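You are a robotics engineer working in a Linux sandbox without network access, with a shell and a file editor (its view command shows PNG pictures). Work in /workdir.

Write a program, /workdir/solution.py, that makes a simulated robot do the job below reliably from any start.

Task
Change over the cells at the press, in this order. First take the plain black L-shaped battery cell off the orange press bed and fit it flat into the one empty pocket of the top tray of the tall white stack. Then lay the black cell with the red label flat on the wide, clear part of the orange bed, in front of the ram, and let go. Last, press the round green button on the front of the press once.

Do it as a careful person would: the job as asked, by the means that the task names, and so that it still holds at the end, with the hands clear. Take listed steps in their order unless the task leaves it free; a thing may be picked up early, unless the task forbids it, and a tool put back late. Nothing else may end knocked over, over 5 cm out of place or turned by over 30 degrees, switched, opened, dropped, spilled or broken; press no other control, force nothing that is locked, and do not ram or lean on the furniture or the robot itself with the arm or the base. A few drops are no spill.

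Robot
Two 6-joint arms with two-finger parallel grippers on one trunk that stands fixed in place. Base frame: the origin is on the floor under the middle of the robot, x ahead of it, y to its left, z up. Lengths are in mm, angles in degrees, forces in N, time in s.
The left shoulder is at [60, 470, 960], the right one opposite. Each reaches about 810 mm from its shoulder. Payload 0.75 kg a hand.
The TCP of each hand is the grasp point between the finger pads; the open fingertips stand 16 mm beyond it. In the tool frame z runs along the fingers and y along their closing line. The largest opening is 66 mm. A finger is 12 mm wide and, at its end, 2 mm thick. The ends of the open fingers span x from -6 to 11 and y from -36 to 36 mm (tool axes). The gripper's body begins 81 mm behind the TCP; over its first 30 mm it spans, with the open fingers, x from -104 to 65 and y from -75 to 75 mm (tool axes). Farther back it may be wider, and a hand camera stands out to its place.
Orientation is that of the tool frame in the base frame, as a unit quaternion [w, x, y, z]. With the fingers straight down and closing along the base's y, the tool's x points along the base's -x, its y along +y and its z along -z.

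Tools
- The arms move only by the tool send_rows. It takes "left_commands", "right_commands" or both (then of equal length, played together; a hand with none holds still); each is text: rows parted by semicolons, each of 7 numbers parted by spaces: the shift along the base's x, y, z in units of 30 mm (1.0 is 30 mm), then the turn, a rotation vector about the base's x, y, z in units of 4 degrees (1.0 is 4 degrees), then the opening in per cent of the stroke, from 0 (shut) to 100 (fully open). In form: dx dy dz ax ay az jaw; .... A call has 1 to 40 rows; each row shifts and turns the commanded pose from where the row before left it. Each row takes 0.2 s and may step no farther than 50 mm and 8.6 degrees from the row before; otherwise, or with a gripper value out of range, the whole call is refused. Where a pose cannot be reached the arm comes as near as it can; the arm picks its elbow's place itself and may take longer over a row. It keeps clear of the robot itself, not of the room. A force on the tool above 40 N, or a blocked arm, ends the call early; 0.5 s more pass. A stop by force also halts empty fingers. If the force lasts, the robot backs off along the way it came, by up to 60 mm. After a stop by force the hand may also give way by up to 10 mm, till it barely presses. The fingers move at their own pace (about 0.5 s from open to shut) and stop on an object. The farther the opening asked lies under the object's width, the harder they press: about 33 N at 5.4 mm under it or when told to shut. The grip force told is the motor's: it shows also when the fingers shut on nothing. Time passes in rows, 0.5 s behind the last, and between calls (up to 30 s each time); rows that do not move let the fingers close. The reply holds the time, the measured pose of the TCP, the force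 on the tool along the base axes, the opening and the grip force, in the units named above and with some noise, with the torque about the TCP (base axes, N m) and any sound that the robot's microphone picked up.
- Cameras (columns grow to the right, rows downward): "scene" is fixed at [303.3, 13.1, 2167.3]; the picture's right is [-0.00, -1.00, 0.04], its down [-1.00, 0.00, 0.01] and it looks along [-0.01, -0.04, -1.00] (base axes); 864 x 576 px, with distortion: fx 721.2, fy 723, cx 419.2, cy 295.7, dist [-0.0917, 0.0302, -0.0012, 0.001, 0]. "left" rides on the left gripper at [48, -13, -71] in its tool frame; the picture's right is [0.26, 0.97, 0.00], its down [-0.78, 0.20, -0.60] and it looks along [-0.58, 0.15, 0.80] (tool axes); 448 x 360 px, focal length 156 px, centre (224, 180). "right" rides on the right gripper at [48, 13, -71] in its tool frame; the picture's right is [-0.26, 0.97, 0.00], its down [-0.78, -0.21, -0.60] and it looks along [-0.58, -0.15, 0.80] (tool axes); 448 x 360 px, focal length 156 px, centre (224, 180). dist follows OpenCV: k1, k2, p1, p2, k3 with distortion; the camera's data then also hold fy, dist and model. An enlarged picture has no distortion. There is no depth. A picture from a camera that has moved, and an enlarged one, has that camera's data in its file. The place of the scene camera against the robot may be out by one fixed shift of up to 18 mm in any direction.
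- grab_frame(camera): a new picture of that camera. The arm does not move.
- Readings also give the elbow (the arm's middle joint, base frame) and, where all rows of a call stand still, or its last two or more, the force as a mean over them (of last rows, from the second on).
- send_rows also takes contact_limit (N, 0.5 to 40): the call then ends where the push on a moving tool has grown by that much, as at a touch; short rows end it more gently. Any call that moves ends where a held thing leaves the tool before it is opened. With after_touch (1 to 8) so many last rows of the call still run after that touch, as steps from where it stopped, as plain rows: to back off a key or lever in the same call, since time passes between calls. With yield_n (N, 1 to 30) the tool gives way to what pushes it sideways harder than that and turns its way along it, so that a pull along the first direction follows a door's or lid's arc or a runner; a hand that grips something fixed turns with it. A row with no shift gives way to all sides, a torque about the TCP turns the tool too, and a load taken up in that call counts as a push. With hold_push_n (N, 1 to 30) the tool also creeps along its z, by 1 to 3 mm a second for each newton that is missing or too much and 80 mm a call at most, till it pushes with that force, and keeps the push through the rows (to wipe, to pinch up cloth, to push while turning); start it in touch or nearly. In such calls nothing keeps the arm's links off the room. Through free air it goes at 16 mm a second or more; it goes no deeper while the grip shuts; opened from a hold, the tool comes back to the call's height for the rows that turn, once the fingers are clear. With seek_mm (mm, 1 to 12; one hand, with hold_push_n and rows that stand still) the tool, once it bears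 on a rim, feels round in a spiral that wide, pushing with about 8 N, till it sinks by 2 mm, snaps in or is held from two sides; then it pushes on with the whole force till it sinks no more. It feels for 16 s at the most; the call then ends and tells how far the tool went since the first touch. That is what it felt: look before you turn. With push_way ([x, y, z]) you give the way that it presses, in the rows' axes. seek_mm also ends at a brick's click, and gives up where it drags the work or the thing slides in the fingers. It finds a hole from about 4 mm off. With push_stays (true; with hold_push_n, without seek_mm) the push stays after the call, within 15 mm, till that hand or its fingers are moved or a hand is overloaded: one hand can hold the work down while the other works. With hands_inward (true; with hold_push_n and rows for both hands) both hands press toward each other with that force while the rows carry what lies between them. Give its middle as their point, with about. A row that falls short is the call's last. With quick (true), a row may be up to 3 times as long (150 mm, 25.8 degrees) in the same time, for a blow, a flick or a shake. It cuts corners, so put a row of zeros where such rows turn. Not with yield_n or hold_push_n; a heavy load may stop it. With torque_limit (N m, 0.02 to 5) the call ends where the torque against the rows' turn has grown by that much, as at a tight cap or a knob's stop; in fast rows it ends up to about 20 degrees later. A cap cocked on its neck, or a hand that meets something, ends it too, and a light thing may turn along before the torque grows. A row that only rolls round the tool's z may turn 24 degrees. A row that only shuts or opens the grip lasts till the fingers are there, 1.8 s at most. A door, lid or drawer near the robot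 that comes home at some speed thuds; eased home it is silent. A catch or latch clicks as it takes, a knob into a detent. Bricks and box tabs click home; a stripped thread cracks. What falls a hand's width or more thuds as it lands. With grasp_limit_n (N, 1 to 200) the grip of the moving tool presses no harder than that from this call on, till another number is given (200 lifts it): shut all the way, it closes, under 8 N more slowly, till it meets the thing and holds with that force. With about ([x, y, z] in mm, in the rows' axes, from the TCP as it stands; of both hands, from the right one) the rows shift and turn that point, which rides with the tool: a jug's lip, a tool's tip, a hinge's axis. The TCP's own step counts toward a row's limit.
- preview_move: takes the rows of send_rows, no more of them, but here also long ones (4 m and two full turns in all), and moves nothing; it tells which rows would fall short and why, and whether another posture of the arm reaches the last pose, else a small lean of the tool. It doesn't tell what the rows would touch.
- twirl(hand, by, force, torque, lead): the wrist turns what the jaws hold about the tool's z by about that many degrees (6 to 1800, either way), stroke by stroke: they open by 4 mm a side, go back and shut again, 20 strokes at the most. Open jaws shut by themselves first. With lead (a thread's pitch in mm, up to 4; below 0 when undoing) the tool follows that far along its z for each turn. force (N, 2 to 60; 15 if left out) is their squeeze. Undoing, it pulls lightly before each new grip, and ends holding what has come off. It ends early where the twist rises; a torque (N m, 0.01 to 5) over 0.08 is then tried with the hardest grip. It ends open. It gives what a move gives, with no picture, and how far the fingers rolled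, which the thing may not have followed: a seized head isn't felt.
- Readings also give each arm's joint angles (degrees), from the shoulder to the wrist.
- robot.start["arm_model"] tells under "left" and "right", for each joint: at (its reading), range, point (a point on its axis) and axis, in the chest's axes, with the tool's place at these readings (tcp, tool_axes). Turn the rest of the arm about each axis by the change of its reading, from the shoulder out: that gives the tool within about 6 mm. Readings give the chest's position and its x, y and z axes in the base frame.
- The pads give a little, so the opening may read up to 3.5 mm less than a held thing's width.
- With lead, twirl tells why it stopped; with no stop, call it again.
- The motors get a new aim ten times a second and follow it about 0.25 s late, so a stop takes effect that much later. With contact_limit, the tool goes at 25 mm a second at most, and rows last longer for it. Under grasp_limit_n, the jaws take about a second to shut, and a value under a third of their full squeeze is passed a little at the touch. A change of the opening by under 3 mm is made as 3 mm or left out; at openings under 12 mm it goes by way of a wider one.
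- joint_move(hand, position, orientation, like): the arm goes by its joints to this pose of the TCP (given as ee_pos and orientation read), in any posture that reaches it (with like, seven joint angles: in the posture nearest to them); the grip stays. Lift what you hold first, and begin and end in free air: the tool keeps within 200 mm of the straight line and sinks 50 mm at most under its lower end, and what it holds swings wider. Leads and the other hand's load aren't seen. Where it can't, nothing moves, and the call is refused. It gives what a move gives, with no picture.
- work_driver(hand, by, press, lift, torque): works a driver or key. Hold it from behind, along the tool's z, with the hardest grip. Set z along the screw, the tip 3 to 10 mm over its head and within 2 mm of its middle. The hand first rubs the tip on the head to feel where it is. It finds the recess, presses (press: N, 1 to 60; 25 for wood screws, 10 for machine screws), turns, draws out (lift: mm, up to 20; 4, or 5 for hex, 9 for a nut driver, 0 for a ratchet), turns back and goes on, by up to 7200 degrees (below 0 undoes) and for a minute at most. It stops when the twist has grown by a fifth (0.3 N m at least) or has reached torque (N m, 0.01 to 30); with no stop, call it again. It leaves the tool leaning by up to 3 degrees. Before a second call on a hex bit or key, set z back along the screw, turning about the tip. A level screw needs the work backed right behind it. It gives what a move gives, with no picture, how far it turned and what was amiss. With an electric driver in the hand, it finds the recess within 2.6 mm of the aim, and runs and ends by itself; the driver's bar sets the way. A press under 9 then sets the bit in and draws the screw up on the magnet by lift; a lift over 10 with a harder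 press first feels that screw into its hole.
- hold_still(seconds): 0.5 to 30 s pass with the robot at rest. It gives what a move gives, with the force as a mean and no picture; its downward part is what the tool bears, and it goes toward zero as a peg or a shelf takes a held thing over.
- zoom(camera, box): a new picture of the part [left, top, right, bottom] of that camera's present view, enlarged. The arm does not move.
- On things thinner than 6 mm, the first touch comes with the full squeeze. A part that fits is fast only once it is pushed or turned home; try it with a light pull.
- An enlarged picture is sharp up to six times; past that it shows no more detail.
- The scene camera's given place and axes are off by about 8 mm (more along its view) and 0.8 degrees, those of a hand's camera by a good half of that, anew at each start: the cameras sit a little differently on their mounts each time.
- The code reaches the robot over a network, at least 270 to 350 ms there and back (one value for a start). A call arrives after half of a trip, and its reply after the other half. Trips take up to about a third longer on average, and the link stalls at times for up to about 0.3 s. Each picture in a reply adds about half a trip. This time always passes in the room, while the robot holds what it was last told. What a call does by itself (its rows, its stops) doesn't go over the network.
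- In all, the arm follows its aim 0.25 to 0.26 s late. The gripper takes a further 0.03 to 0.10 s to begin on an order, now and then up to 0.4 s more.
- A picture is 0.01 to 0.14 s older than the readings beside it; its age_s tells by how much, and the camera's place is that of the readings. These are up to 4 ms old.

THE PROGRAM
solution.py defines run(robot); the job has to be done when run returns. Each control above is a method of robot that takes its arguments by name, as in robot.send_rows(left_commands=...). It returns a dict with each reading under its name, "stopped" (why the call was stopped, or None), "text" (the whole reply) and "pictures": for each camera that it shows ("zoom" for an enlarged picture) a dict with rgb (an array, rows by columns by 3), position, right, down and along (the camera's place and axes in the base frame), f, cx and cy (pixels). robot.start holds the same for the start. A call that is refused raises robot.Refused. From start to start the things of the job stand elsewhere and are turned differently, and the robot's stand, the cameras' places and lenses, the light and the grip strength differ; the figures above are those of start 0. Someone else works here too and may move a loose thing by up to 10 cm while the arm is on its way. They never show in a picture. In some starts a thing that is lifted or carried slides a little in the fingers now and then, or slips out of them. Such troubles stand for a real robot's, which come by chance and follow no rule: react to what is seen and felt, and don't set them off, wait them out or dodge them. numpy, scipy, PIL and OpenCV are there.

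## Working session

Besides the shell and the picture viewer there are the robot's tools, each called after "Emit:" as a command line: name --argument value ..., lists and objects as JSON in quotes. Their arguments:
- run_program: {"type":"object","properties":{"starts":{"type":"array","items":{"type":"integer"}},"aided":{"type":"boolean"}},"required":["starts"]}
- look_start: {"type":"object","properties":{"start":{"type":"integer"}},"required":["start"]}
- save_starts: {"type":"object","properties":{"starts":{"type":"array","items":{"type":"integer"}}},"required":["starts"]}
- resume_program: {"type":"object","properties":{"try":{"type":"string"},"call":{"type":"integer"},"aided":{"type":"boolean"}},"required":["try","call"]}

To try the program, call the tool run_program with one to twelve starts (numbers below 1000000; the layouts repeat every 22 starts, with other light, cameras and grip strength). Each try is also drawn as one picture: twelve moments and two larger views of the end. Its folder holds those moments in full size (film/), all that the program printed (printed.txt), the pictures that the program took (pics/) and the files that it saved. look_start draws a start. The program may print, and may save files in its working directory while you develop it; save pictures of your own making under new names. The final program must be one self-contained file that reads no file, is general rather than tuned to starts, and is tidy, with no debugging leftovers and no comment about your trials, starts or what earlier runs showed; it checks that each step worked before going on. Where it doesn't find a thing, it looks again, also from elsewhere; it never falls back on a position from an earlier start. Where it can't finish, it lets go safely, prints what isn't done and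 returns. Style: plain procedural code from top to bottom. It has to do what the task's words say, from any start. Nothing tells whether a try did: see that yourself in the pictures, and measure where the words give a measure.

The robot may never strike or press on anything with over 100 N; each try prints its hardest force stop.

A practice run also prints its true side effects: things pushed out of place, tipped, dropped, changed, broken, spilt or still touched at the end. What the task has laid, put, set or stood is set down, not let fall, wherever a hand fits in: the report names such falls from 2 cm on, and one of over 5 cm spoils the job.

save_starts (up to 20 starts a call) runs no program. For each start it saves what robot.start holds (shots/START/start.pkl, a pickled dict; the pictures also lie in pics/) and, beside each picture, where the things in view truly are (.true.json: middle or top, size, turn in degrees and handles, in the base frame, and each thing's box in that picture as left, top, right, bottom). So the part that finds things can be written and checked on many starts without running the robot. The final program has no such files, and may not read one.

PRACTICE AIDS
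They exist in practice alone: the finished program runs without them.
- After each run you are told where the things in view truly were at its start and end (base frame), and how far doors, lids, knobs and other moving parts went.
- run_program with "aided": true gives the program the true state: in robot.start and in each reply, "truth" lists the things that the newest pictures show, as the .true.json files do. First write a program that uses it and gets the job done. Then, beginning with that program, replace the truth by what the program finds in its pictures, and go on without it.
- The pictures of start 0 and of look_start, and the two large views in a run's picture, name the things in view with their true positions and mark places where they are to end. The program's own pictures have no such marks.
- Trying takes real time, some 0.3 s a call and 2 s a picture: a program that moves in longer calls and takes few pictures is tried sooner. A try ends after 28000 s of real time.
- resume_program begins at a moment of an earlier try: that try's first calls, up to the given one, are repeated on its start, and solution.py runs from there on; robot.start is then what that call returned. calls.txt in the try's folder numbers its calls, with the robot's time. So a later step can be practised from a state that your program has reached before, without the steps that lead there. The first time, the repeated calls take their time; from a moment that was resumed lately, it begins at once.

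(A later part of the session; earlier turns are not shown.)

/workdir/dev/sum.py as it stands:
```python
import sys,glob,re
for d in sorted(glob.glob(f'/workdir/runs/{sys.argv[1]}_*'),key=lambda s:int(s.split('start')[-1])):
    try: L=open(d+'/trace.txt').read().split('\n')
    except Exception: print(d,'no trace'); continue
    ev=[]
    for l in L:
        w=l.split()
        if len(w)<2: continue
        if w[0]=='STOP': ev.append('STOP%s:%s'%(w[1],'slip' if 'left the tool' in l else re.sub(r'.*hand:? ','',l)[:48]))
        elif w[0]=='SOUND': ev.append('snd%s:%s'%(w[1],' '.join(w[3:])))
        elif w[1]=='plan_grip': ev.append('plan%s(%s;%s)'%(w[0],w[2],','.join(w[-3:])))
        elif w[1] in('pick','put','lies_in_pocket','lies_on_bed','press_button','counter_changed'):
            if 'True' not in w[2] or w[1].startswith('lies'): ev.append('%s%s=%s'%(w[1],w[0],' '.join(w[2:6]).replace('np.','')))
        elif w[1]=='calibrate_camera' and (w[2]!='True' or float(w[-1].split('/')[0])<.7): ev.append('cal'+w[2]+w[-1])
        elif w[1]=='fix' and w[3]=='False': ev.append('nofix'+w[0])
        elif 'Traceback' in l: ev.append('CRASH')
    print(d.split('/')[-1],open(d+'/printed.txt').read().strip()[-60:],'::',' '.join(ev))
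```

Emit:
run_program --starts '[1,3,4,5,6,7,9,10,11,12]'

```text
start 1: the program ran to its end; ended at 199 s after 80 calls; force stops 0; side effects: none; picture: runs/013_start1/film.png
truly, at the start (base frame, mm): battery cell middle [433.0, 13.0, 877.0], turned -1.0 degrees; top tray middle right pocket top [429.0, 201.0, 860.0], turned -89.0 degrees; red-flagged battery cell middle [390.0, -340.0, 762.0], turned -90.0 degrees; orange press bed top [425.0, -2.0, 875.0], turned -90.0 degrees; press ram middle [529.0, -50.0, 931.0], slid to 0.0 (shut 0.0, open 10.0); cell tabs middle [427.0, -371.0, 762.0], turned to -0.0 degrees (shut 0.0, open 20.0); caliper thumb wheel middle [439.0, -434.0, 766.0], turned to 38.2 degrees (shut 0.0, open 360.0); caliper slider middle [483.0, -436.0, 769.0], slid to 4.0 (shut 0.0, open 190.0); press power switch middle [348.0, -120.0, 789.0], turned to 22.0 degrees (shut -22.0, open 22.0); digital caliper middle [393.0, -440.0, 763.0], turned -167.0 degrees; parts bin middle [718.0, -344.0, 854.0], turned -90.0 degrees; gauge zero key middle [620.0, 900.0, 921.0], slid to -0.0 (shut 0.0, open 2.0); cell tabs middle [464.0, 50.0, 878.0], turned to 18.0 degrees (shut 0.0, open 20.0); desk fan vanes middle [763.0, -105.0, 1075.0], turned to 0.0 degrees (shut 0.0, open 180.0); parts bin middle [718.0, -344.0, 792.0], turned -90.0 degrees; battery cell middle [426.0, 325.0, 862.0], turned -88.0 degrees
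truly, at the end (base frame, mm): battery cell middle [428.0, 200.0, 862.0], turned -89.0 degrees; top tray middle right pocket top [429.0, 201.0, 860.0], turned -89.0 degrees; red-flagged battery cell middle [426.0, -4.0, 877.0], turned -90.0 degrees; orange press bed top [425.0, -2.0, 875.0], turned -90.0 degrees; battery cell middle [327.0, 323.0, 862.0], turned -89.0 degrees; battery cell middle [425.0, 325.0, 862.0], turned -89.0 degrees; cell tabs middle [364.0, 293.0, 863.0], turned to 17.4 degrees (shut 0.0, open 20.0); digital caliper middle [393.0, -440.0, 763.0], turned -167.0 degrees; cell tabs middle [463.0, 295.0, 863.0], turned to 17.4 degrees (shut 0.0, open 20.0); battery cell middle [524.0, 327.0, 862.0], turned -89.0 degrees; caliper thumb wheel middle [439.0, -434.0, 766.0], turned to 38.2 degrees (shut 0.0, open 360.0); cell tray middle [427.0, 263.0, 861.0], turned -89.0 degrees; cell tray middle [427.0, 262.0, 852.0], turned -89.0 degrees; caliper slider middle [483.0, -436.0, 769.0], slid to 4.0 (shut 0.0, open 190.0); cell tray middle [426.0, 263.0, 842.0], turned -89.0 degrees; cell tray middle [426.0, 263.0, 833.0], turned -89.0 degrees
truly, parts that move: press ram slides from 0 (shut) to 10 (open) mm: 0 at the start, 0 to 0 on the way, 0 at the end; cell tabs turns from 0 (shut) to 20 (open) degrees: -0 at the start, -0 to -0 on the way, -0 at the end; caliper thumb wheel turns from 0 (shut) to 360 (open) degrees: 38.2 at the start, 38.2 to 38.2 on the way, 38.2 at the end; caliper slider slides from 0 (shut) to 190 (open) mm: 4 at the start, 4 to 4 on the way, 4 at the end; press power switch turns from -22 (shut) to 22 (open) degrees: 22 at the start, 22 to 22 on the way, 22 at the end; gauge zero key slides from 0 (shut) to 2 (open)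 mm: -0 at the start, -0 to -0 on the way, -0 at the end; cell tabs turns from 0 (shut) to 20 (open) degrees: 18 at the start, 18 to 18 on the way, 18 at the end; desk fan vanes turns from 0 (shut) to 180 (open) degrees: 0 at the start, 0 to 0 on the way, 0 at the end
Done.

start 3: the program ran to its end; ended at 208 s after 80 calls; force stops 0; side effects: none; picture: runs/013_start3/film.png
truly, at the start (base frame, mm): battery cell middle [422.0, 44.0, 877.0], turned -15.0 degrees; top tray middle right pocket top [429.0, 251.0, 860.0], turned -89.0 degrees; red-flagged battery cell middle [390.0, -290.0, 762.0], turned -90.0 degrees; orange press bed top [425.0, 48.0, 875.0], turned -90.0 degrees; green press button middle [368.0, -60.0, 836.0], slid to -0.0 (shut 0.0, open 3.0); cell tabs middle [461.0, 72.0, 878.0], turned to 18.0 degrees (shut 0.0, open 20.0); cell tabs middle [368.0, 219.0, 863.0], turned to 12.7 degrees (shut 0.0, open 20.0); battery cell middle [330.0, 249.0, 862.0], turned -89.0 degrees; press ram middle [529.0, 0.0, 931.0], slid to 0.0 (shut 0.0, open 10.0); press power switch middle [348.0, -70.0, 789.0], turned to 22.0 degrees (shut -22.0, open 22.0); battery cell middle [527.0, 253.0, 862.0], turned -89.0 degrees; cell tray middle [426.0, 313.0, 861.0], turned -89.0 degrees; cell tray middle [426.0, 313.0, 852.0], turned -89.0 degrees; cell tabs middle [364.0, 343.0, 863.0], turned to 17.4 degrees (shut 0.0, open 20.0); cell tray middle [426.0, 313.0, 842.0], turned -89.0 degrees; cell tabs middle [565.0, 224.0, 863.0], turned to 16.5 degrees (shut 0.0, open 20.0)
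truly, at the end (base frame, mm): battery cell middle [429.0, 250.0, 862.0], turned -89.0 degrees; top tray middle right pocket top [431.0, 250.0, 860.0], turned -89.0 degrees; red-flagged battery cell middle [425.0, 47.0, 877.0], turned -90.0 degrees; orange press bed top [425.0, 48.0, 875.0], turned -90.0 degrees; green press button middle [368.0, -60.0, 836.0], slid to -0.0 (shut 0.0, open 3.0); battery cell middle [328.0, 372.0, 862.0], turned -89.0 degrees; battery cell middle [427.0, 374.0, 862.0], turned -88.0 degrees; cell tabs middle [365.0, 342.0, 863.0], turned to 17.4 degrees (shut 0.0, open 20.0); cell tabs middle [465.0, 345.0, 863.0], turned to 17.4 degrees (shut 0.0, open 20.0); cell tray middle [428.0, 312.0, 861.0], turned -89.0 degrees; battery cell middle [525.0, 377.0, 862.0], turned -89.0 degrees; cell tray middle [427.0, 312.0, 852.0], turned -88.0 degrees; cell tray middle [426.0, 313.0, 842.0], turned -89.0 degrees; cell tray middle [426.0, 313.0, 833.0], turned -89.0 degrees; cell tray middle [426.0, 313.0, 823.0], turned -89.0 degrees; cell tray middle [426.0, 313.0, 814.0], turned -89.0 degrees
truly, parts that move: green press button slides from 0 (shut) to 3 (open) mm: -0 at the start, -0 to 3 on the way, -0 at the end; cell tabs turns from 0 (shut) to 20 (open) degrees: 18 at the start, 18 to 18 on the way, 18 at the end; cell tabs turns from 0 (shut) to 20 (open) degrees: 12.7 at the start, 12.7 to 12.7 on the way, 12.7 at the end; press ram slides from 0 (shut) to 10 (open) mm: 0 at the start, 0 to 1.5 on the way, 0 at the end; press power switch turns from -22 (shut) to 22 (open) degrees: 22 at the start, 22 to 22 on the way, 22 at the end; cell tabs turns from 0 (shut) to 20 (open) degrees: 17.4 at the start, 17.4 to 17.4 on the way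, 17.4 at the end; cell tabs turns from 0 (shut) to 20 (open) degrees: 16.5 at the start, 16.5 to 16.5 on the way, 16.5 at the end; cell tabs turns from 0 (shut) to 20 (open) degrees: 17.4 at the start, 17.4 to 17.4 on the way, 17.4 at the end
Done.

start 4: the program ran to its end; ended at 207 s after 86 calls; force stops 0; side effects: none; picture: runs/013_start4/film.png
truly, at the start (base frame, mm): battery cell middle [424.0, 65.0, 877.0], turned -49.0 degrees; top tray middle right pocket top [429.0, 251.0, 860.0], turned -89.0 degrees; red-flagged battery cell middle [390.0, -290.0, 762.0], turned -90.0 degrees; orange press bed top [425.0, 48.0, 875.0], turned -90.0 degrees; green press button middle [368.0, -60.0, 836.0], slid to -0.0 (shut 0.0, open 3.0); cell tabs middle [368.0, 219.0, 863.0], turned to 12.7 degrees (shut 0.0, open 20.0); battery cell middle [330.0, 249.0, 862.0], turned -89.0 degrees; cell tabs middle [472.0, 66.0, 878.0], turned to 18.0 degrees (shut 0.0, open 20.0); cell tabs middle [364.0, 343.0, 863.0], turned to 17.4 degrees (shut 0.0, open 20.0); cell tray middle [426.0, 313.0, 861.0], turned -89.0 degrees; press power switch middle [348.0, -70.0, 789.0], turned to 22.0 degrees (shut -22.0, open 22.0); cell tray middle [426.0, 313.0, 852.0], turned -89.0 degrees; battery cell middle [327.0, 372.0, 862.0], turned -89.0 degrees; cell tray middle [426.0, 313.0, 842.0], turned -89.0 degrees; press ram middle [529.0, 0.0, 931.0], slid to 0.0 (shut 0.0, open 10.0); battery cell middle [528.0, 253.0, 862.0], turned -89.0 degrees
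truly, at the end (base frame, mm): battery cell middle [428.0, 250.0, 862.0], turned -89.0 degrees; top tray middle right pocket top [429.0, 251.0, 860.0], turned -89.0 degrees; red-flagged battery cell middle [425.0, 44.0, 877.0], turned -90.0 degrees; orange press bed top [425.0, 48.0, 875.0], turned -90.0 degrees; green press button middle [368.0, -60.0, 836.0], slid to -0.0 (shut 0.0, open 3.0); battery cell middle [327.0, 372.0, 862.0], turned -89.0 degrees; battery cell middle [426.0, 375.0, 862.0], turned -88.0 degrees; cell tabs middle [365.0, 342.0, 863.0], turned to 17.4 degrees (shut 0.0, open 20.0); cell tabs middle [464.0, 345.0, 863.0], turned to 17.3 degrees (shut 0.0, open 20.0); cell tray middle [427.0, 313.0, 861.0], turned -89.0 degrees; battery cell middle [525.0, 377.0, 862.0], turned -89.0 degrees; cell tray middle [427.0, 313.0, 852.0], turned -88.0 degrees; cell tray middle [426.0, 313.0, 842.0], turned -89.0 degrees; cell tray middle [426.0, 313.0, 833.0], turned -89.0 degrees; cell tray middle [426.0, 313.0, 823.0], turned -89.0 degrees; digital caliper middle [393.0, -390.0, 763.0], turned -167.0 degrees
truly, parts that move: green press button slides from 0 (shut) to 3 (open) mm: -0 at the start, -0 to 3 on the way, -0 at the end; cell tabs turns from 0 (shut) to 20 (open) degrees: 12.7 at the start, 12.7 to 12.7 on the way, 12.7 at the end; cell tabs turns from 0 (shut) to 20 (open) degrees: 18 at the start, 18 to 18 on the way, 18 at the end; cell tabs turns from 0 (shut) to 20 (open) degrees: 17.4 at the start, 17.4 to 17.4 on the way, 17.4 at the end; press power switch turns from -22 (shut) to 22 (open) degrees: 22 at the start, 22 to 22 on the way, 22 at the end; press ram slides from 0 (shut) to 10 (open) mm: 0 at the start, 0 to 0.3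 on the way, 0 at the end; cell tabs turns from 0 (shut) to 20 (open) degrees: 17.4 at the start, 17.4 to 17.4 on the way, 17.4 at the end; cell tabs turns from 0 (shut) to 20 (open) degrees: 16.5 at the start, 16.5 to 16.5 on the way, 16.5 at the end
Done.

start 5: the program ran to its end; ended at 204 s after 85 calls; force stops 0; side effects: none; picture: runs/013_start5/film.png
truly, at the start (base frame, mm): battery cell middle [431.0, 56.0, 877.0], turned -85.0 degrees; top tray middle right pocket top [429.0, 251.0, 860.0], turned -89.0 degrees; red-flagged battery cell middle [391.0, -263.0, 762.0], turned -179.0 degrees; orange press bed top [425.0, 48.0, 875.0], turned -90.0 degrees; green press button middle [368.0, -60.0, 836.0], slid to -0.0 (shut 0.0, open 3.0); battery cell middle [330.0, 249.0, 862.0], turned -89.0 degrees; cell tabs middle [368.0, 219.0, 863.0], turned to 12.7 degrees (shut 0.0, open 20.0); cell tabs middle [471.0, 29.0, 878.0], turned to 18.0 degrees (shut 0.0, open 20.0); press power switch middle [348.0, -70.0, 789.0], turned to 22.0 degrees (shut -22.0, open 22.0); cell tabs middle [364.0, 343.0, 863.0], turned to 17.4 degrees (shut 0.0, open 20.0); press ram middle [529.0, 0.0, 931.0], slid to 0.0 (shut 0.0, open 10.0); battery cell middle [327.0, 373.0, 862.0], turned -88.0 degrees; cell tray middle [426.0, 313.0, 861.0], turned -89.0 degrees; cell tray middle [426.0, 313.0, 852.0], turned -89.0 degrees; cell tray middle [426.0, 313.0, 842.0], turned -89.0 degrees; cell tray middle [426.0, 313.0, 833.0], turned -89.0 degrees
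truly, at the end (base frame, mm): battery cell middle [428.0, 250.0, 862.0], turned -89.0 degrees; top tray middle right pocket top [430.0, 251.0, 860.0], turned -89.0 degrees; red-flagged battery cell middle [426.0, 47.0, 877.0], turned -90.0 degrees; orange press bed top [425.0, 48.0, 875.0], turned -90.0 degrees; green press button middle [368.0, -60.0, 836.0], slid to -0.0 (shut 0.0, open 3.0); battery cell middle [327.0, 373.0, 862.0], turned -89.0 degrees; battery cell middle [426.0, 375.0, 862.0], turned -89.0 degrees; cell tabs middle [365.0, 343.0, 863.0], turned to 17.3 degrees (shut 0.0, open 20.0); cell tabs middle [464.0, 345.0, 863.0], turned to 17.3 degrees (shut 0.0, open 20.0); cell tray middle [427.0, 313.0, 861.0], turned -89.0 degrees; cell tray middle [427.0, 313.0, 852.0], turned -88.0 degrees; battery cell middle [525.0, 376.0, 862.0], turned -89.0 degrees; cell tray middle [426.0, 313.0, 842.0], turned -89.0 degrees; cell tray middle [426.0, 313.0, 833.0], turned -89.0 degrees; cell tray middle [426.0, 313.0, 823.0], turned -89.0 degrees; cell tray middle [426.0, 313.0, 814.0], turned -89.0 degrees
truly, parts that move: green press button slides from 0 (shut) to 3 (open) mm: -0 at the start, -0 to 3 on the way, -0 at the end; cell tabs turns from 0 (shut) to 20 (open) degrees: 12.7 at the start, 12.7 to 12.7 on the way, 12.7 at the end; cell tabs turns from 0 (shut) to 20 (open) degrees: 18 at the start, 18 to 18 on the way, 18 at the end; press power switch turns from -22 (shut) to 22 (open) degrees: 22 at the start, 22 to 22 on the way, 22 at the end; cell tabs turns from 0 (shut) to 20 (open) degrees: 17.4 at the start, 17.4 to 17.4 on the way, 17.4 at the end; press ram slides from 0 (shut) to 10 (open) mm: 0 at the start, 0 to 0.7 on the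 way, 0 at the end; cell tabs turns from 0 (shut) to 20 (open) degrees: 17.4 at the start, 17.4 to 17.4 on the way, 17.4 at the end; cell tabs turns from 0 (shut) to 20 (open) degrees: 16.5 at the start, 16.5 to 16.5 on the way, 16.5 at the end
Done.

start 6: the program ran to its end; ended at 201 s after 78 calls; force stops 0; side effects: none; picture: runs/013_start6/film.png
truly, at the start (base frame, mm): battery cell middle [413.0, 42.0, 877.0], turned -116.0 degrees; top tray middle right pocket top [429.0, 251.0, 860.0], turned -89.0 degrees; red-flagged battery cell middle [390.0, -290.0, 762.0], turned -90.0 degrees; orange press bed top [425.0, 48.0, 875.0], turned -90.0 degrees; green press button middle [368.0, -60.0, 836.0], slid to -0.0 (shut 0.0, open 3.0); cell tabs middle [433.0, -2.0, 878.0], turned to 18.0 degrees (shut 0.0, open 20.0); cell tabs middle [368.0, 219.0, 863.0], turned to 12.7 degrees (shut 0.0, open 20.0); battery cell middle [330.0, 249.0, 862.0], turned -89.0 degrees; counter reset button middle [371.0, -8.0, 836.0], slid to -0.0 (shut 0.0, open 2.0); press ram middle [529.0, 0.0, 931.0], slid to 0.0 (shut 0.0, open 10.0); press power switch middle [348.0, -70.0, 789.0], turned to 22.0 degrees (shut -22.0, open 22.0); cell tabs middle [364.0, 343.0, 863.0], turned to 17.4 degrees (shut 0.0, open 20.0); cell tray middle [426.0, 313.0, 861.0], turned -89.0 degrees; battery cell middle [327.0, 372.0, 862.0], turned -89.0 degrees; cell tray middle [426.0, 313.0, 852.0], turned -89.0 degrees; battery cell middle [528.0, 253.0, 862.0], turned -89.0 degrees
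truly, at the end (base frame, mm): battery cell middle [429.0, 251.0, 862.0], turned -89.0 degrees; top tray middle right pocket top [431.0, 251.0, 860.0], turned -89.0 degrees; red-flagged battery cell middle [424.0, 47.0, 877.0], turned -90.0 degrees; orange press bed top [425.0, 48.0, 875.0], turned -90.0 degrees; green press button middle [368.0, -60.0, 836.0], slid to -0.0 (shut 0.0, open 3.0); battery cell middle [328.0, 373.0, 862.0], turned -89.0 degrees; battery cell middle [427.0, 375.0, 862.0], turned -89.0 degrees; cell tabs middle [366.0, 343.0, 863.0], turned to 17.4 degrees (shut 0.0, open 20.0); cell tabs middle [465.0, 345.0, 863.0], turned to 17.4 degrees (shut 0.0, open 20.0); cell tray middle [428.0, 313.0, 861.0], turned -89.0 degrees; battery cell middle [526.0, 377.0, 862.0], turned -89.0 degrees; cell tray middle [428.0, 312.0, 852.0], turned -88.0 degrees; cell tray middle [427.0, 313.0, 842.0], turned -88.0 degrees; digital caliper middle [393.0, -390.0, 763.0], turned -167.0 degrees; cell tray middle [426.0, 313.0, 833.0], turned -89.0 degrees; cell tray middle [426.0, 313.0, 823.0], turned -89.0 degrees
truly, parts that move: green press button slides from 0 (shut) to 3 (open) mm: -0 at the start, -0 to 2.8 on the way, -0 at the end; cell tabs turns from 0 (shut) to 20 (open) degrees: 18 at the start, 18 to 18 on the way, 18 at the end; cell tabs turns from 0 (shut) to 20 (open) degrees: 12.7 at the start, 12.7 to 12.7 on the way, 12.7 at the end; counter reset button slides from 0 (shut) to 2 (open) mm: -0 at the start, -0 to -0 on the way, -0 at the end; press ram slides from 0 (shut) to 10 (open) mm: 0 at the start, 0 to 8.5 on the way, 0 at the end; press power switch turns from -22 (shut) to 22 (open) degrees: 22 at the start, 22 to 22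 on the way, 22 at the end; cell tabs turns from 0 (shut) to 20 (open) degrees: 17.4 at the start, 17.4 to 17.4 on the way, 17.4 at the end; cell tabs turns from 0 (shut) to 20 (open) degrees: 17.4 at the start, 17.4 to 17.4 on the way, 17.4 at the end
Done.

start 7: the program ran to its end; ended at 244 s after 106 calls; force stops 1, the hardest at 40 N; side effects: none; picture: runs/013_start7/film.png
truly, at the start (base frame, mm): battery cell middle [418.0, 12.0, 877.0], turned -95.0 degrees; top tray middle right pocket top [429.0, 201.0, 860.0], turned -89.0 degrees; red-flagged battery cell middle [390.0, -340.0, 762.0], turned -90.0 degrees; orange press bed top [425.0, -2.0, 875.0], turned -90.0 degrees; green press button middle [368.0, -110.0, 836.0], slid to -0.0 (shut 0.0, open 3.0); cell tabs middle [368.0, 169.0, 863.0], turned to 12.7 degrees (shut 0.0, open 20.0); battery cell middle [330.0, 199.0, 862.0], turned -89.0 degrees; cell tabs middle [452.0, -22.0, 878.0], turned to 18.0 degrees (shut 0.0, open 20.0); counter reset button middle [371.0, -58.0, 836.0], slid to -0.0 (shut 0.0, open 2.0); press ram middle [529.0, -50.0, 931.0], slid to 0.0 (shut 0.0, open 10.0); cell tray middle [426.0, 263.0, 861.0], turned -89.0 degrees; cell tabs middle [364.0, 293.0, 863.0], turned to 17.4 degrees (shut 0.0, open 20.0); battery cell middle [528.0, 203.0, 862.0], turned -89.0 degrees; cell tray middle [426.0, 263.0, 852.0], turned -89.0 degrees; cell tray middle [426.0, 263.0, 842.0], turned -89.0 degrees; cell tray middle [426.0, 263.0, 833.0], turned -89.0 degrees
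truly, at the end (base frame, mm): battery cell middle [432.0, 200.0, 862.0], turned -88.0 degrees; top tray middle right pocket top [431.0, 200.0, 860.0], turned -88.0 degrees; red-flagged battery cell middle [426.0, -2.0, 877.0], turned -90.0 degrees; orange press bed top [425.0, -2.0, 875.0], turned -90.0 degrees; green press button middle [368.0, -110.0, 836.0], slid to -0.0 (shut 0.0, open 3.0); battery cell middle [328.0, 321.0, 862.0], turned -88.0 degrees; digital caliper middle [393.0, -440.0, 763.0], turned -167.0 degrees; battery cell middle [427.0, 324.0, 862.0], turned -89.0 degrees; caliper thumb wheel middle [439.0, -434.0, 766.0], turned to 38.2 degrees (shut 0.0, open 360.0); cell tabs middle [366.0, 292.0, 863.0], turned to 17.3 degrees (shut 0.0, open 20.0); caliper slider middle [483.0, -436.0, 769.0], slid to 4.0 (shut 0.0, open 190.0); cell tabs middle [465.0, 294.0, 863.0], turned to 17.3 degrees (shut 0.0, open 20.0); battery cell middle [526.0, 327.0, 862.0], turned -89.0 degrees; cell tray middle [428.0, 262.0, 861.0], turned -88.0 degrees; cell tray middle [427.0, 262.0, 852.0], turned -89.0 degrees; cell tray middle [426.0, 262.0, 842.0], turned -89.0 degrees
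truly, parts that move: green press button slides from 0 (shut) to 3 (open) mm: -0 at the start, -0 to 3 on the way, -0 at the end; cell tabs turns from 0 (shut) to 20 (open) degrees: 12.7 at the start, 12.7 to 12.7 on the way, 12.7 at the end; cell tabs turns from 0 (shut) to 20 (open) degrees: 18 at the start, 18 to 18 on the way, 18 at the end; counter reset button slides from 0 (shut) to 2 (open) mm: -0 at the start, -0 to -0 on the way, -0 at the end; press ram slides from 0 (shut) to 10 (open) mm: 0 at the start, 0 to 0.9 on the way, 0 at the end; cell tabs turns from 0 (shut) to 20 (open) degrees: 17.4 at the start, 17.4 to 17.4 on the way, 17.4 at the end; cell tabs turns from 0 (shut) to 20 (open) degrees: -0 at the start, -0 to -0 on the way, -0 at the end; press power switch turns from -22 (shut) to 22 (open) degrees: 22 at the start, 22 to 22 on the way, 22 at the end
Done.

start 9: the program ran to its end; ended at 239 s after 103 calls; force stops 0; side effects: none; picture: runs/013_start9/film.png
truly, at the start (base frame, mm): battery cell middle [447.0, 58.0, 877.0], turned -135.0 degrees; top tray middle right pocket top [429.0, 251.0, 860.0], turned -89.0 degrees; red-flagged battery cell middle [390.0, -290.0, 762.0], turned -90.0 degrees; orange press bed top [425.0, 48.0, 875.0], turned -90.0 degrees; green press button middle [368.0, -60.0, 836.0], slid to -0.0 (shut 0.0, open 3.0); cell tabs middle [368.0, 219.0, 863.0], turned to 12.7 degrees (shut 0.0, open 20.0); battery cell middle [330.0, 249.0, 862.0], turned -89.0 degrees; cell tabs middle [451.0, 10.0, 878.0], turned to 18.0 degrees (shut 0.0, open 20.0); cell tabs middle [364.0, 343.0, 863.0], turned to 17.4 degrees (shut 0.0, open 20.0); cell tray middle [426.0, 313.0, 861.0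], turned -89.0 degrees; cell tray middle [426.0, 313.0, 852.0], turned -89.0 degrees; press ram middle [529.0, 0.0, 931.0], slid to 0.0 (shut 0.0, open 10.0); battery cell middle [327.0, 373.0, 862.0], turned -88.0 degrees; cell tray middle [426.0, 313.0, 842.0], turned -89.0 degrees; battery cell middle [527.0, 253.0, 862.0], turned -89.0 degrees; cell tray middle [426.0, 313.0, 833.0], turned -89.0 degrees
truly, at the end (base frame, mm): battery cell middle [428.0, 251.0, 862.0], turned -89.0 degrees; top tray middle right pocket top [430.0, 251.0, 860.0], turned -89.0 degrees; red-flagged battery cell middle [425.0, 49.0, 877.0], turned -90.0 degrees; orange press bed top [425.0, 48.0, 875.0], turned -90.0 degrees; green press button middle [368.0, -60.0, 836.0], slid to -0.0 (shut 0.0, open 3.0); battery cell middle [327.0, 373.0, 862.0], turned -89.0 degrees; battery cell middle [425.0, 375.0, 862.0], turned -89.0 degrees; cell tabs middle [364.0, 343.0, 863.0], turned to 17.3 degrees (shut 0.0, open 20.0); cell tabs middle [463.0, 345.0, 863.0], turned to 17.3 degrees (shut 0.0, open 20.0); battery cell middle [524.0, 377.0, 862.0], turned -89.0 degrees; cell tray middle [427.0, 313.0, 861.0], turned -89.0 degrees; digital caliper middle [393.0, -389.0, 763.0], turned -167.0 degrees; cell tray middle [427.0, 313.0, 852.0], turned -88.0 degrees; cell tray middle [426.0, 313.0, 842.0], turned -88.0 degrees; caliper thumb wheel middle [439.0, -384.0, 766.0], turned to 38.2 degrees (shut 0.0, open 360.0); cell tray middle [426.0, 313.0, 833.0], turned -89.0 degrees
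truly, parts that move: green press button slides from 0 (shut) to 3 (open) mm: -0 at the start, -0 to 3 on the way, -0 at the end; cell tabs turns from 0 (shut) to 20 (open) degrees: 12.7 at the start, 12.7 to 12.7 on the way, 12.7 at the end; cell tabs turns from 0 (shut) to 20 (open) degrees: 18 at the start, 18 to 18 on the way, 18 at the end; cell tabs turns from 0 (shut) to 20 (open) degrees: 17.4 at the start, 17.4 to 17.4 on the way, 17.4 at the end; press ram slides from 0 (shut) to 10 (open) mm: 0 at the start, 0 to 0.4 on the way, 0 at the end; press power switch turns from -22 (shut) to 22 (open) degrees: 22 at the start, 22 to 22 on the way, 22 at the end; cell tabs turns from 0 (shut) to 20 (open) degrees: 17.4 at the start, 17.3 to 17.4 on the way, 17.3 at the end; cell tabs turns from 0 (shut) to 20 (open) degrees: 16.5 at the start, 16.5 to 16.5 on the way, 16.5 at the end
Done.

start 10: the program ran to its end; ended at 389 s after 144 calls; force stops 0; side effects: cell spare was dropped, not set down; picture: runs/013_start10/film.png
truly, at the start (base frame, mm): battery cell middle [417.0, 66.0, 877.0], turned -15.0 degrees; top tray middle right pocket top [429.0, 251.0, 860.0], turned -89.0 degrees; red-flagged battery cell middle [390.0, -290.0, 762.0], turned -90.0 degrees; orange press bed top [425.0, 48.0, 875.0], turned -90.0 degrees; green press button middle [368.0, -60.0, 836.0], slid to -0.0 (shut 0.0, open 3.0); cell tabs middle [368.0, 219.0, 863.0], turned to 12.7 degrees (shut 0.0, open 20.0); cell tabs middle [457.0, 93.0, 878.0], turned to 18.0 degrees (shut 0.0, open 20.0); battery cell middle [330.0, 249.0, 862.0], turned -89.0 degrees; press ram middle [529.0, 0.0, 931.0], slid to 0.0 (shut 0.0, open 10.0); cell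 tray middle [426.0, 313.0, 861.0], turned -89.0 degrees; cell tabs middle [364.0, 343.0, 863.0], turned to 17.4 degrees (shut 0.0, open 20.0); cell tray middle [426.0, 313.0, 852.0], turned -89.0 degrees; battery cell middle [527.0, 253.0, 862.0], turned -89.0 degrees; cell tray middle [426.0, 313.0, 842.0], turned -89.0 degrees; cell tray middle [426.0, 313.0, 833.0], turned -89.0 degrees; battery cell middle [327.0, 373.0, 862.0], turned -88.0 degrees
truly, at the end (base frame, mm): battery cell middle [428.0, 250.0, 862.0], turned -89.0 degrees; top tray middle right pocket top [430.0, 251.0, 860.0], turned -89.0 degrees; red-flagged battery cell middle [535.0, -249.0, 762.0], turned -138.0 degrees; orange press bed top [425.0, 48.0, 875.0], turned -90.0 degrees; green press button middle [368.0, -60.0, 836.0], slid to -0.0 (shut 0.0, open 3.0); battery cell middle [327.0, 373.0, 862.0], turned -88.0 degrees; battery cell middle [426.0, 375.0, 862.0], turned -88.0 degrees; cell tabs middle [365.0, 343.0, 863.0], turned to 17.4 degrees (shut 0.0, open 20.0); cell tabs middle [464.0, 345.0, 863.0], turned to 17.3 degrees (shut 0.0, open 20.0); cell tray middle [428.0, 313.0, 861.0], turned -89.0 degrees; battery cell middle [525.0, 377.0, 862.0], turned -89.0 degrees; cell tray middle [428.0, 313.0, 852.0], turned -88.0 degrees; cell tray middle [426.0, 313.0, 842.0], turned -89.0 degrees; cell tray middle [426.0, 313.0, 833.0], turned -89.0 degrees; cell tray middle [426.0, 313.0, 823.0], turned -89.0 degrees; digital caliper middle [393.0, -389.0, 763.0], turned -167.0 degrees
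truly, parts that move: green press button slides from 0 (shut) to 3 (open) mm: -0 at the start, -0 to -0 on the way, -0 at the end; cell tabs turns from 0 (shut) to 20 (open) degrees: 12.7 at the start, 12.7 to 12.7 on the way, 12.7 at the end; cell tabs turns from 0 (shut) to 20 (open) degrees: 18 at the start, 18 to 18 on the way, 18 at the end; press ram slides from 0 (shut) to 10 (open) mm: 0 at the start, 0 to 0 on the way, 0 at the end; cell tabs turns from 0 (shut) to 20 (open) degrees: 17.4 at the start, 17.4 to 17.4 on the way, 17.4 at the end; press power switch turns from -22 (shut) to 22 (open) degrees: 22 at the start, 22 to 22 on the way, 22 at the end; cell tabs turns from 0 (shut) to 20 (open) degrees: 17.4 at the start, 17.4 to 17.4 on the way, 17.4 at the end; cell tabs turns from 0 (shut) to 20 (open) degrees: 16.5 at the start, 16.5 to 16.5 on the way, 16.5 at the end
Not done: the red-label cell does not lie on the bed, the button is not pressed.

start 11: the program ran to its end; ended at 199 s after 79 calls; force stops 0; side effects: none; picture: runs/013_start11/film.png
truly, at the start (base frame, mm): battery cell middle [415.0, 53.0, 877.0], turned -115.0 degrees; red-flagged battery cell middle [390.0, -290.0, 762.0], turned -90.0 degrees; orange press bed top [425.0, 48.0, 875.0], turned -90.0 degrees; green press button middle [368.0, -60.0, 836.0], slid to -0.0 (shut 0.0, open 3.0); cell tabs middle [436.0, 9.0, 878.0], turned to 18.0 degrees (shut 0.0, open 20.0); cell tabs middle [368.0, 219.0, 863.0], turned to 12.7 degrees (shut 0.0, open 20.0); battery cell middle [330.0, 249.0, 862.0], turned -89.0 degrees; press ram middle [529.0, 0.0, 931.0], slid to 0.0 (shut 0.0, open 10.0); press power switch middle [348.0, -70.0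, 789.0], turned to 22.0 degrees (shut -22.0, open 22.0); battery cell middle [528.0, 253.0, 862.0], turned -89.0 degrees; cell tray middle [426.0, 313.0, 861.0], turned -89.0 degrees; cell tray middle [426.0, 313.0, 852.0], turned -89.0 degrees; cell tabs middle [364.0, 343.0, 863.0], turned to 17.4 degrees (shut 0.0, open 20.0); cell tray middle [426.0, 313.0, 842.0], turned -89.0 degrees; cell tray middle [426.0, 313.0, 833.0], turned -89.0 degrees; cell tray middle [426.0, 313.0, 823.0], turned -89.0 degrees
truly, at the end (base frame, mm): battery cell middle [429.0, 251.0, 862.0], turned -89.0 degrees; top tray middle right pocket top [430.0, 251.0, 860.0], turned -88.0 degrees; red-flagged battery cell middle [428.0, 46.0, 877.0], turned -90.0 degrees; orange press bed top [425.0, 48.0, 875.0], turned -90.0 degrees; green press button middle [368.0, -60.0, 836.0], slid to -0.0 (shut 0.0, open 3.0); battery cell middle [327.0, 373.0, 862.0], turned -88.0 degrees; battery cell middle [426.0, 375.0, 862.0], turned -88.0 degrees; cell tabs middle [365.0, 343.0, 863.0], turned to 17.4 degrees (shut 0.0, open 20.0); cell tabs middle [464.0, 346.0, 863.0], turned to 17.4 degrees (shut 0.0, open 20.0); battery cell middle [525.0, 377.0, 862.0], turned -89.0 degrees; cell tray middle [427.0, 313.0, 861.0], turned -88.0 degrees; cell tray middle [427.0, 313.0, 852.0], turned -89.0 degrees; cell tray middle [426.0, 313.0, 842.0], turned -89.0 degrees; cell tray middle [426.0, 313.0, 833.0], turned -89.0 degrees; cell tray middle [426.0, 313.0, 823.0], turned -89.0 degrees; cell tray middle [426.0, 313.0, 814.0], turned -89.0 degrees
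truly, parts that move: green press button slides from 0 (shut) to 3 (open) mm: -0 at the start, -0 to -0 on the way, -0 at the end; cell tabs turns from 0 (shut) to 20 (open) degrees: 18 at the start, 18 to 18 on the way, 18 at the end; cell tabs turns from 0 (shut) to 20 (open) degrees: 12.7 at the start, 12.7 to 12.7 on the way, 12.7 at the end; press ram slides from 0 (shut) to 10 (open) mm: 0 at the start, 0 to 0 on the way, 0 at the end; press power switch turns from -22 (shut) to 22 (open) degrees: 22 at the start, 22 to 22 on the way, 22 at the end; cell tabs turns from 0 (shut) to 20 (open) degrees: 17.4 at the start, 17.4 to 17.4 on the way, 17.4 at the end; cell tabs turns from 0 (shut) to 20 (open) degrees: 17.4 at the start, 17.4 to 17.4 on the way, 17.4 at the end; cell tabs turns from 0 (shut) to 20 (open) degrees: 17.4 at the start, 17.4 to 17.4 on the way, 17.4 at the end
Not done: the press did not answer to the green button.

start 12: the program ran to its end; ended at 245 s after 101 calls; force stops 0; side effects: none; picture: runs/013_start12/film.png
truly, at the start (base frame, mm): battery cell middle [424.0, 54.0, 877.0], turned 12.0 degrees; top tray middle right pocket top [429.0, 251.0, 860.0], turned -89.0 degrees; red-flagged battery cell middle [390.0, -290.0, 762.0], turned -90.0 degrees; orange press bed top [425.0, 48.0, 875.0], turned -90.0 degrees; green press button middle [368.0, -60.0, 836.0], slid to -0.0 (shut 0.0, open 3.0); battery cell middle [330.0, 249.0, 862.0], turned -89.0 degrees; cell tabs middle [447.0, 96.0, 878.0], turned to 18.0 degrees (shut 0.0, open 20.0); press ram middle [529.0, 0.0, 931.0], slid to 0.0 (shut 0.0, open 10.0); press power switch middle [348.0, -70.0, 789.0], turned to 22.0 degrees (shut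 -22.0, open 22.0); cell tabs middle [427.0, -321.0, 762.0], turned to -0.0 degrees (shut 0.0, open 20.0); cell tabs middle [364.0, 343.0, 863.0], turned to 17.4 degrees (shut 0.0, open 20.0); caliper thumb wheel middle [439.0, -384.0, 766.0], turned to 38.2 degrees (shut 0.0, open 360.0); cell tray middle [426.0, 313.0, 861.0], turned -89.0 degrees; battery cell middle [327.0, 372.0, 862.0], turned -89.0 degrees; digital caliper middle [393.0, -390.0, 763.0], turned -167.0 degrees; cell tray middle [426.0, 313.0, 852.0], turned -89.0 degrees
truly, at the end (base frame, mm): battery cell middle [429.0, 251.0, 862.0], turned -89.0 degrees; top tray middle right pocket top [431.0, 251.0, 860.0], turned -89.0 degrees; red-flagged battery cell middle [426.0, 46.0, 877.0], turned -90.0 degrees; orange press bed top [425.0, 48.0, 875.0], turned -90.0 degrees; green press button middle [368.0, -60.0, 836.0], slid to -0.0 (shut 0.0, open 3.0); battery cell middle [328.0, 373.0, 862.0], turned -88.0 degrees; battery cell middle [427.0, 375.0, 862.0], turned -88.0 degrees; cell tabs middle [366.0, 343.0, 863.0], turned to 17.4 degrees (shut 0.0, open 20.0); cell tabs middle [465.0, 345.0, 863.0], turned to 17.4 degrees (shut 0.0, open 20.0); cell tray middle [428.0, 313.0, 861.0], turned -89.0 degrees; cell tray middle [428.0, 313.0, 852.0], turned -88.0 degrees; battery cell middle [526.0, 377.0, 862.0], turned -89.0 degrees; cell tray middle [427.0, 313.0, 842.0], turned -88.0 degrees; digital caliper middle [393.0, -390.0, 763.0], turned -167.0 degrees; cell tray middle [426.0, 313.0, 833.0], turned -89.0 degrees; cell tray middle [426.0, 313.0, 823.0], turned -89.0 degrees
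truly, parts that move: green press button slides from 0 (shut) to 3 (open) mm: -0 at the start, -0 to 3 on the way, -0 at the end; cell tabs turns from 0 (shut) to 20 (open) degrees: 18 at the start, 18 to 18 on the way, 18 at the end; press ram slides from 0 (shut) to 10 (open) mm: 0 at the start, 0 to 0 on the way, 0 at the end; press power switch turns from -22 (shut) to 22 (open) degrees: 22 at the start, 22 to 22 on the way, 22 at the end; cell tabs turns from 0 (shut) to 20 (open) degrees: -0 at the start, -0 to -0 on the way, -0 at the end; cell tabs turns from 0 (shut) to 20 (open) degrees: 17.4 at the start, 17.4 to 17.4 on the way, 17.4 at the end; caliper thumb wheel turns from 0 (shut) to 360 (open) degrees: 38.2 at the start, 38.2 to 38.2 on the way, 38.2 at the end; cell tabs turns from 0 (shut) to 20 (open) degrees: 17.4 at the start, 17.4 to 17.4 on the way, 17.4 at the end
Done.
```

```bash
cd /workdir; python3 dev/sum.py 013; tail -n 14 runs/013_start11/trace.txt | cut -c1-170;  grep -v "measure_cell None" runs/013_start10/trace.txt | cut -c1-170 | awk '$1>=50 || $1=="STOP" || $1=="SOUND"' | head -60
```

```text
013_start1 Done. :: plan12(1.5;0,22,0) lies_in_pocket33=True [ 1.1 -0.9 plan42(0.3;180,8,0) lies_on_bed63=True [ 1.1 0.8 snd75:click
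013_start3 Done. :: plan12(0.8;180,-8,0) lies_in_pocket34=True [ 0.9 -0.5 plan45(1.3;180,22,0) lies_on_bed66=True [-0.2 -0.3 -2.6 snd74:click
013_start4 Done. :: plan12(0.4;0,15,0) lies_in_pocket37=True [-0.2 -1.3 -0. plan49(1.4;180,22,0) lies_on_bed70=True [ 2.9 -0.3 snd80:click
013_start5 Done. :: plan12(1.0;0,8,-9) lies_in_pocket39=True [ 0.1 -1.7 plan50(1.3;180,22,0) lies_on_bed71=True [ 0.4 0.8 snd79:click click
013_start6 Done. :: plan12(0.0;0,8,0) lies_in_pocket33=True [-0.3 -1.4 -0.8 plan43(1.3;180,22,0) lies_on_bed64=True [ 0.7 -1.2 snd72:click
013_start7 Done. :: plan13(0.0;0,8,0) STOP24:slip pick27=False plan28(0.3;180,0,0) lies_in_pocket49=False_ [-0.7 1.2 5.2 plan49(0.0;180,8,0) pick62=False lies_in_pocket63=True [-0.3 2.3 -1.6 plan72(0.4;180,8,0) STOP86:the force on the tool passed its limit at 40 N t lies_on_bed93=True [ 0.3 1.1 snd101:click
013_start9 Done. :: plan12(3.4;180,28,-9) lies_in_pocket47=True [-1. -0.9 -1.3 plan59(1.3;180,22,0) pick63=False plan66(1.8;180,22,-4.5) lies_on_bed87=True [-1.5 0.2 -1.8 snd97:click
013_start10 bel cell does not lie on the bed, the button is not pressed. :: plan12(0.1;180,0,0) STOP26:slip put29=False lies_in_pocket34=False_ [-17.4 -16.1 8.6 plan34(0.0;0,8,0) lies_in_pocket53=True [ 0.8 -1.9 plan63(2.4;180,28,0) pick67=False plan70(2.9;180,28,-4.5) pick74=False plan77(2.9;180,28,4.5) pick81=False plan84(3.4;180,28,-9) pick88=False plan91(3.4;180,28,9) pick95=False plan98(3.6;0,-22,0) STOP110:slip put113=False plan117(3.6;0,-22,0) STOP129:slip put132=False plan136(3.6;0,-22,0) pick140=False plan143(4.1;0,-22,-4.5)
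013_start11 Not done: the press did not answer to the green button. :: plan12(0.0;180,8,0) lies_in_pocket33=True [ 0.1 -0.9 calTrue0.67/48 plan44(2.2;180,22,0) lies_on_bed69=True [ 0.9 2.9 press_button77=False
013_start12 Done. :: plan12(1.3;0,22,0) lies_in_pocket37=True [-0.7 -0.7 0.3 plan47(2.4;180,28,0) pick53=False plan56(2.9;180,28,-4.5) lies_on_bed79=True [ 0.5 1.5 snd95:click
 69 fix bed True [-22.6 15.9 5.2 2.3 1.5 -1.7] 0.98/124
 69 measure_cell [404.9 62.1 872.7 -90.1 -0. -0.9] 1.00/100
 69 lies_on_bed True [ 0.9 2.9 -2.3 -0.1 0.9 -0. ]
 70 move@178 r [268.7 -45. 831.7 -0. -50.6 -0. ] miss [-0.6 -2.7 22. -2.4 -1.1 -0.5] w 65.6 e105 F [ -1. -14. 8.]
 71 move@180 r [303.7 -45. 831.7 -0. -50.6 -0. ] miss [-0.1 -0.6 -1.5 -0. -0. -0.3] w 65.6 e104 F [ -4. -13. 7.]
 72 measure_button False 0.13/6
 73 move@183 r [288.7 -45. 831.7 -0. -50.6 -0. ] miss [ 0.2 0.4 -1.4 0.1 0.1 0.1] w 65.6 e105 F [ 4. 12. -10.]
 74 measure_button False 0.16/7
 75 move@185 r [313.7 -45. 831.7 -0. -50.6 -0. ] miss [-0.2 -0.2 0.5 0. 0.2 -0.3] w 65.6 e103 F [ -4. -12. 6.]
 76 measure_button False 0.11/5
 77 move@188 r [268.7 -45. 831.7 -0. -50.6 -0. ] miss [ 3.8 0.1 -0.3 -0.2 -0. 0.2] w 65.6 e105 F [ 4. 14. -10.]
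 77 press_button False
 79 move@198 r [ 330. -540. 1060. -0. -0. -0.] miss [ 0.8 4.3 4.8 1.4 0.4 -1.3] w 65.6 e98 F [-9. 1. -7.]
cpu 9.716446909999998
 STOP 26 stopped in row 18 left hand: the held thing left the tool; the commanded pose is now the measured one
 50 set_opening@133 40.0 39.9 0.2
 51 move@136 l [403.7 246. 896.2 -87.9 0.2 9.6] miss [ 2.9 0. 3.1 0.1 -0.4 0.2] w 39.9 e103 F [ 0. 0. -8.]
 52 set_opening@138 66.0 65.8 0.0
 52 put True
 53 fix tray True [-13.4 1.4 -2.5 2.3 2. 0.8] 0.79/104
 53 measure_cell [414.3 246.2 859.5 -87.8 -0.6 0.6] 0.90/90
 53 lies_in_pocket True [ 0.8 -1.9 -0.5 0.2 -0.6 -0.5]
 54 move@146 l [ 330. 540. 1060. -0. -0. -0.] miss [ 2.4 -1.5 1.3 0.7 0.6 -0.4] w 65.8 e99 F [-6. -0. -2.]
 55 move@156 r [ 397.3 -3.3 1000.6 54.1 -8.7 -12. ] miss [ 0.5 -0.5 -10.6 -0.9 -0. -0.2] w 66.1 e46 F [ 0. -0. 5.]
 56 fix bed True [-24.8 8.6 4.3 2.7 -2.7 -2.2] 0.94/211
 57 move@160 r [379. -7.2 910.1 55.4 -8.4 -12.2] miss [ 1.9 -4.4 0.1 0.2 0.5 -0. ] w 66.1 e60 F [4. 6. 6.]
 58 calibrate_camera True [ 55.9 17.6 -75.5] 0.71/51
 60 move@171 r [ 330. -540. 1060. -0. -0. -0.] miss [ 1. 3.3 9.5 0.1 -0.6 0.3] w 66.1 e97 F [-10. 2. -9.]
 61 measure_cell [ 387.4 -283.4 755.2 -88.9 0.2 -2.5] 1.00/100
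 61 match_cell bench [ 387.4 -283.4 755.2 -88.9 0.2 -2.5] 0.78
 61 match_cell bed None 0.0
 62 move@179 r [ 362.7 -297.5 861.4 29.7 -12.9 -7.3] miss [-4.9 -2.8 -1.6 0. 0.3 -0.3] w 66.1 e125 F [1. 1. 6.]
 63 fix bench True [-15. 12. 1.3 2.7 -2.4 -2.5] False
 63 measure_cell [ 374.8 -282.4 757.9 -90.1 1.3 -1.5] 1.00/100
 63 match_cell bench [ 374.8 -282.4 757.9 -90.1 1.3 -1.5] 0.84
 63 plan_grip 2.4 48.0 [417. 48. 875. -90. 0. 0.] 180 28 0
 64 move@185 r [ 362.4 -282.4 797. 89.9 1.1 -28.2] miss [-2. 0.3 0.6 1.5 1.1 -0.3] w 66.1 e122 F [ 3. -0. 6.]
 65 fix bench True [-15. 12. 1.3 2.7 -2.4 -2.5] False
 66 move@188 r [ 360.2 -281.7 832.8 89.7 1.9 -29.5] miss [ 1.8 0.5 2.8 -0. -0.4 0.1] w 66.1 e120 F [-1. -0. -9.]
 67 set_opening@189 66.0 66.1 0.0
 67 pick False
 68 fix bench True [-15. 12. 1.3 2.7 -2.4 -2.5] False
 69 move@195 r [ 350.4 -296.9 864.2 30.8 -12.7 -7.6] miss [ 0.4 0.6 -3.5 -1.4 0.3 0.5] w 66.1 e125 F [-10. -8. -2.]
 70 fix bench True [-15. 12. 1.3 2.7 -2.4 -2.5] False
 70 measure_cell [ 375.1 -282.9 758. -90.3 0.7 -1. ] 1.00/100
 70 match_cell bench [ 375.1 -282.9 758. -90.3 0.7 -1. ] 0.83
 70 plan_grip 2.9 57.0 [417. 48. 875. -90. 0. 0.] 180 28 -4.5
 71 move@201 r [ 358.1 -282.8 797. 89.7 0.4 -27.8] miss [-1.8 1.2 0.8 0.9 1.5 -0.3] w 66.1 e123 F [4. 1. 7.]
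 72 fix bench True [-15. 12. 1.3 2.7 -2.4 -2.5] False
 73 move@204 r [ 356. -281.4 832.9 89.4 1.6 -28.6] miss [ 2.4 -1.3 2.3 0.1 -0.4 0. ] w 66.1 e121 F [ -2. -1. -10.]
 74 set_opening@206 66.0 66.1 0.1
 74 pick False
 75 fix bench True [-15. 12. 1.3 2.7 -2.4 -2.5] False
 76 move@211 r [ 350.6 -297.4 864.3 30.7 -12.7 -7.6] miss [-2. -0.6 -4.5 -1.1 0.3 0.5] w 66.1 e126 F [-11. -6. -1.]
 77 fix bench True [-15. 12. 1.3 2.7 -2.4 -2.5] False
 77 measure_cell [ 375. -283. 757.8 -90.  0.9 -1.1] 1.00/100
 77 match_cell bench [ 375. -283. 757.8 -90.  0.9 -1.1] 0.83
 77 plan_grip 2.9 57.0 [417. 48. 875. -90. 0. 0.] 180 28 4.5
 78 move@217 r [ 367. -283.1 796.8 90.  0.7 -27.9] miss [-1.8 1.5 -0.8 0.9 1.3 0. ] w 66.1 e120 F [3. 1. 6.]
 79 fix bench True [-15. 12. 1.3 2.7 -2.4 -2.5] False
 80 move@220 r [ 364.9 -281.3 831. 90.  1.9 -28.7] miss [ 3. -0.7 3. -0. -0.3 -0.1] w 66.1 e119 F [-3. -0. -9.]
 81 set_opening@222 66.0 66.1 0.0
 81 pick False
 82 fix bench True [-15. 12. 1.3 2.7 -2.4 -2.5] False
 83 move@227 r [ 350.5 -297.5 864.1 30.7 -12.7 -7.6] miss [-1.3 -1.3 -3.3 -1.4 0.3 0.2] w 66.1 e126 F [-9. -7. 0.]
 84 fix bench True [-15. 12. 1.3 2.7 -2.4 -2.5] False
 84 measure_cell [ 374.9 -283.4 758.4 -90.1 0.8 -1.1] 1.00/100
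 84 match_cell bench [ 374.9 -283.4 758.4 -90.1 0.8 -1.1] 0.83
 84 plan_grip 3.4 66.0 [417. 48. 875. -90. 0. 0.] 180 28 -9
 85 move@233 r [ 353.5 -283.4 797.4 89.9 0.6 -27.8] miss [-2.1 -0.6 0.7 1. 1.5 -0.2] w 66.1 e124 F [4. 3. 6.]
 86 fix bench True [-15. 12. 1.3 2.7 -2.4 -2.5] False
 87 move@236 r [ 351. -283.7 833.2 89.7 1.8 -28.7] miss [ 2.6 -0.3 0.5 -0.1 -0.5 0.2] w 66.1 e122 F [ -3. 0. -10.]
 88 set_opening@238 66.0 66.1 0.1
 88 pick False
```

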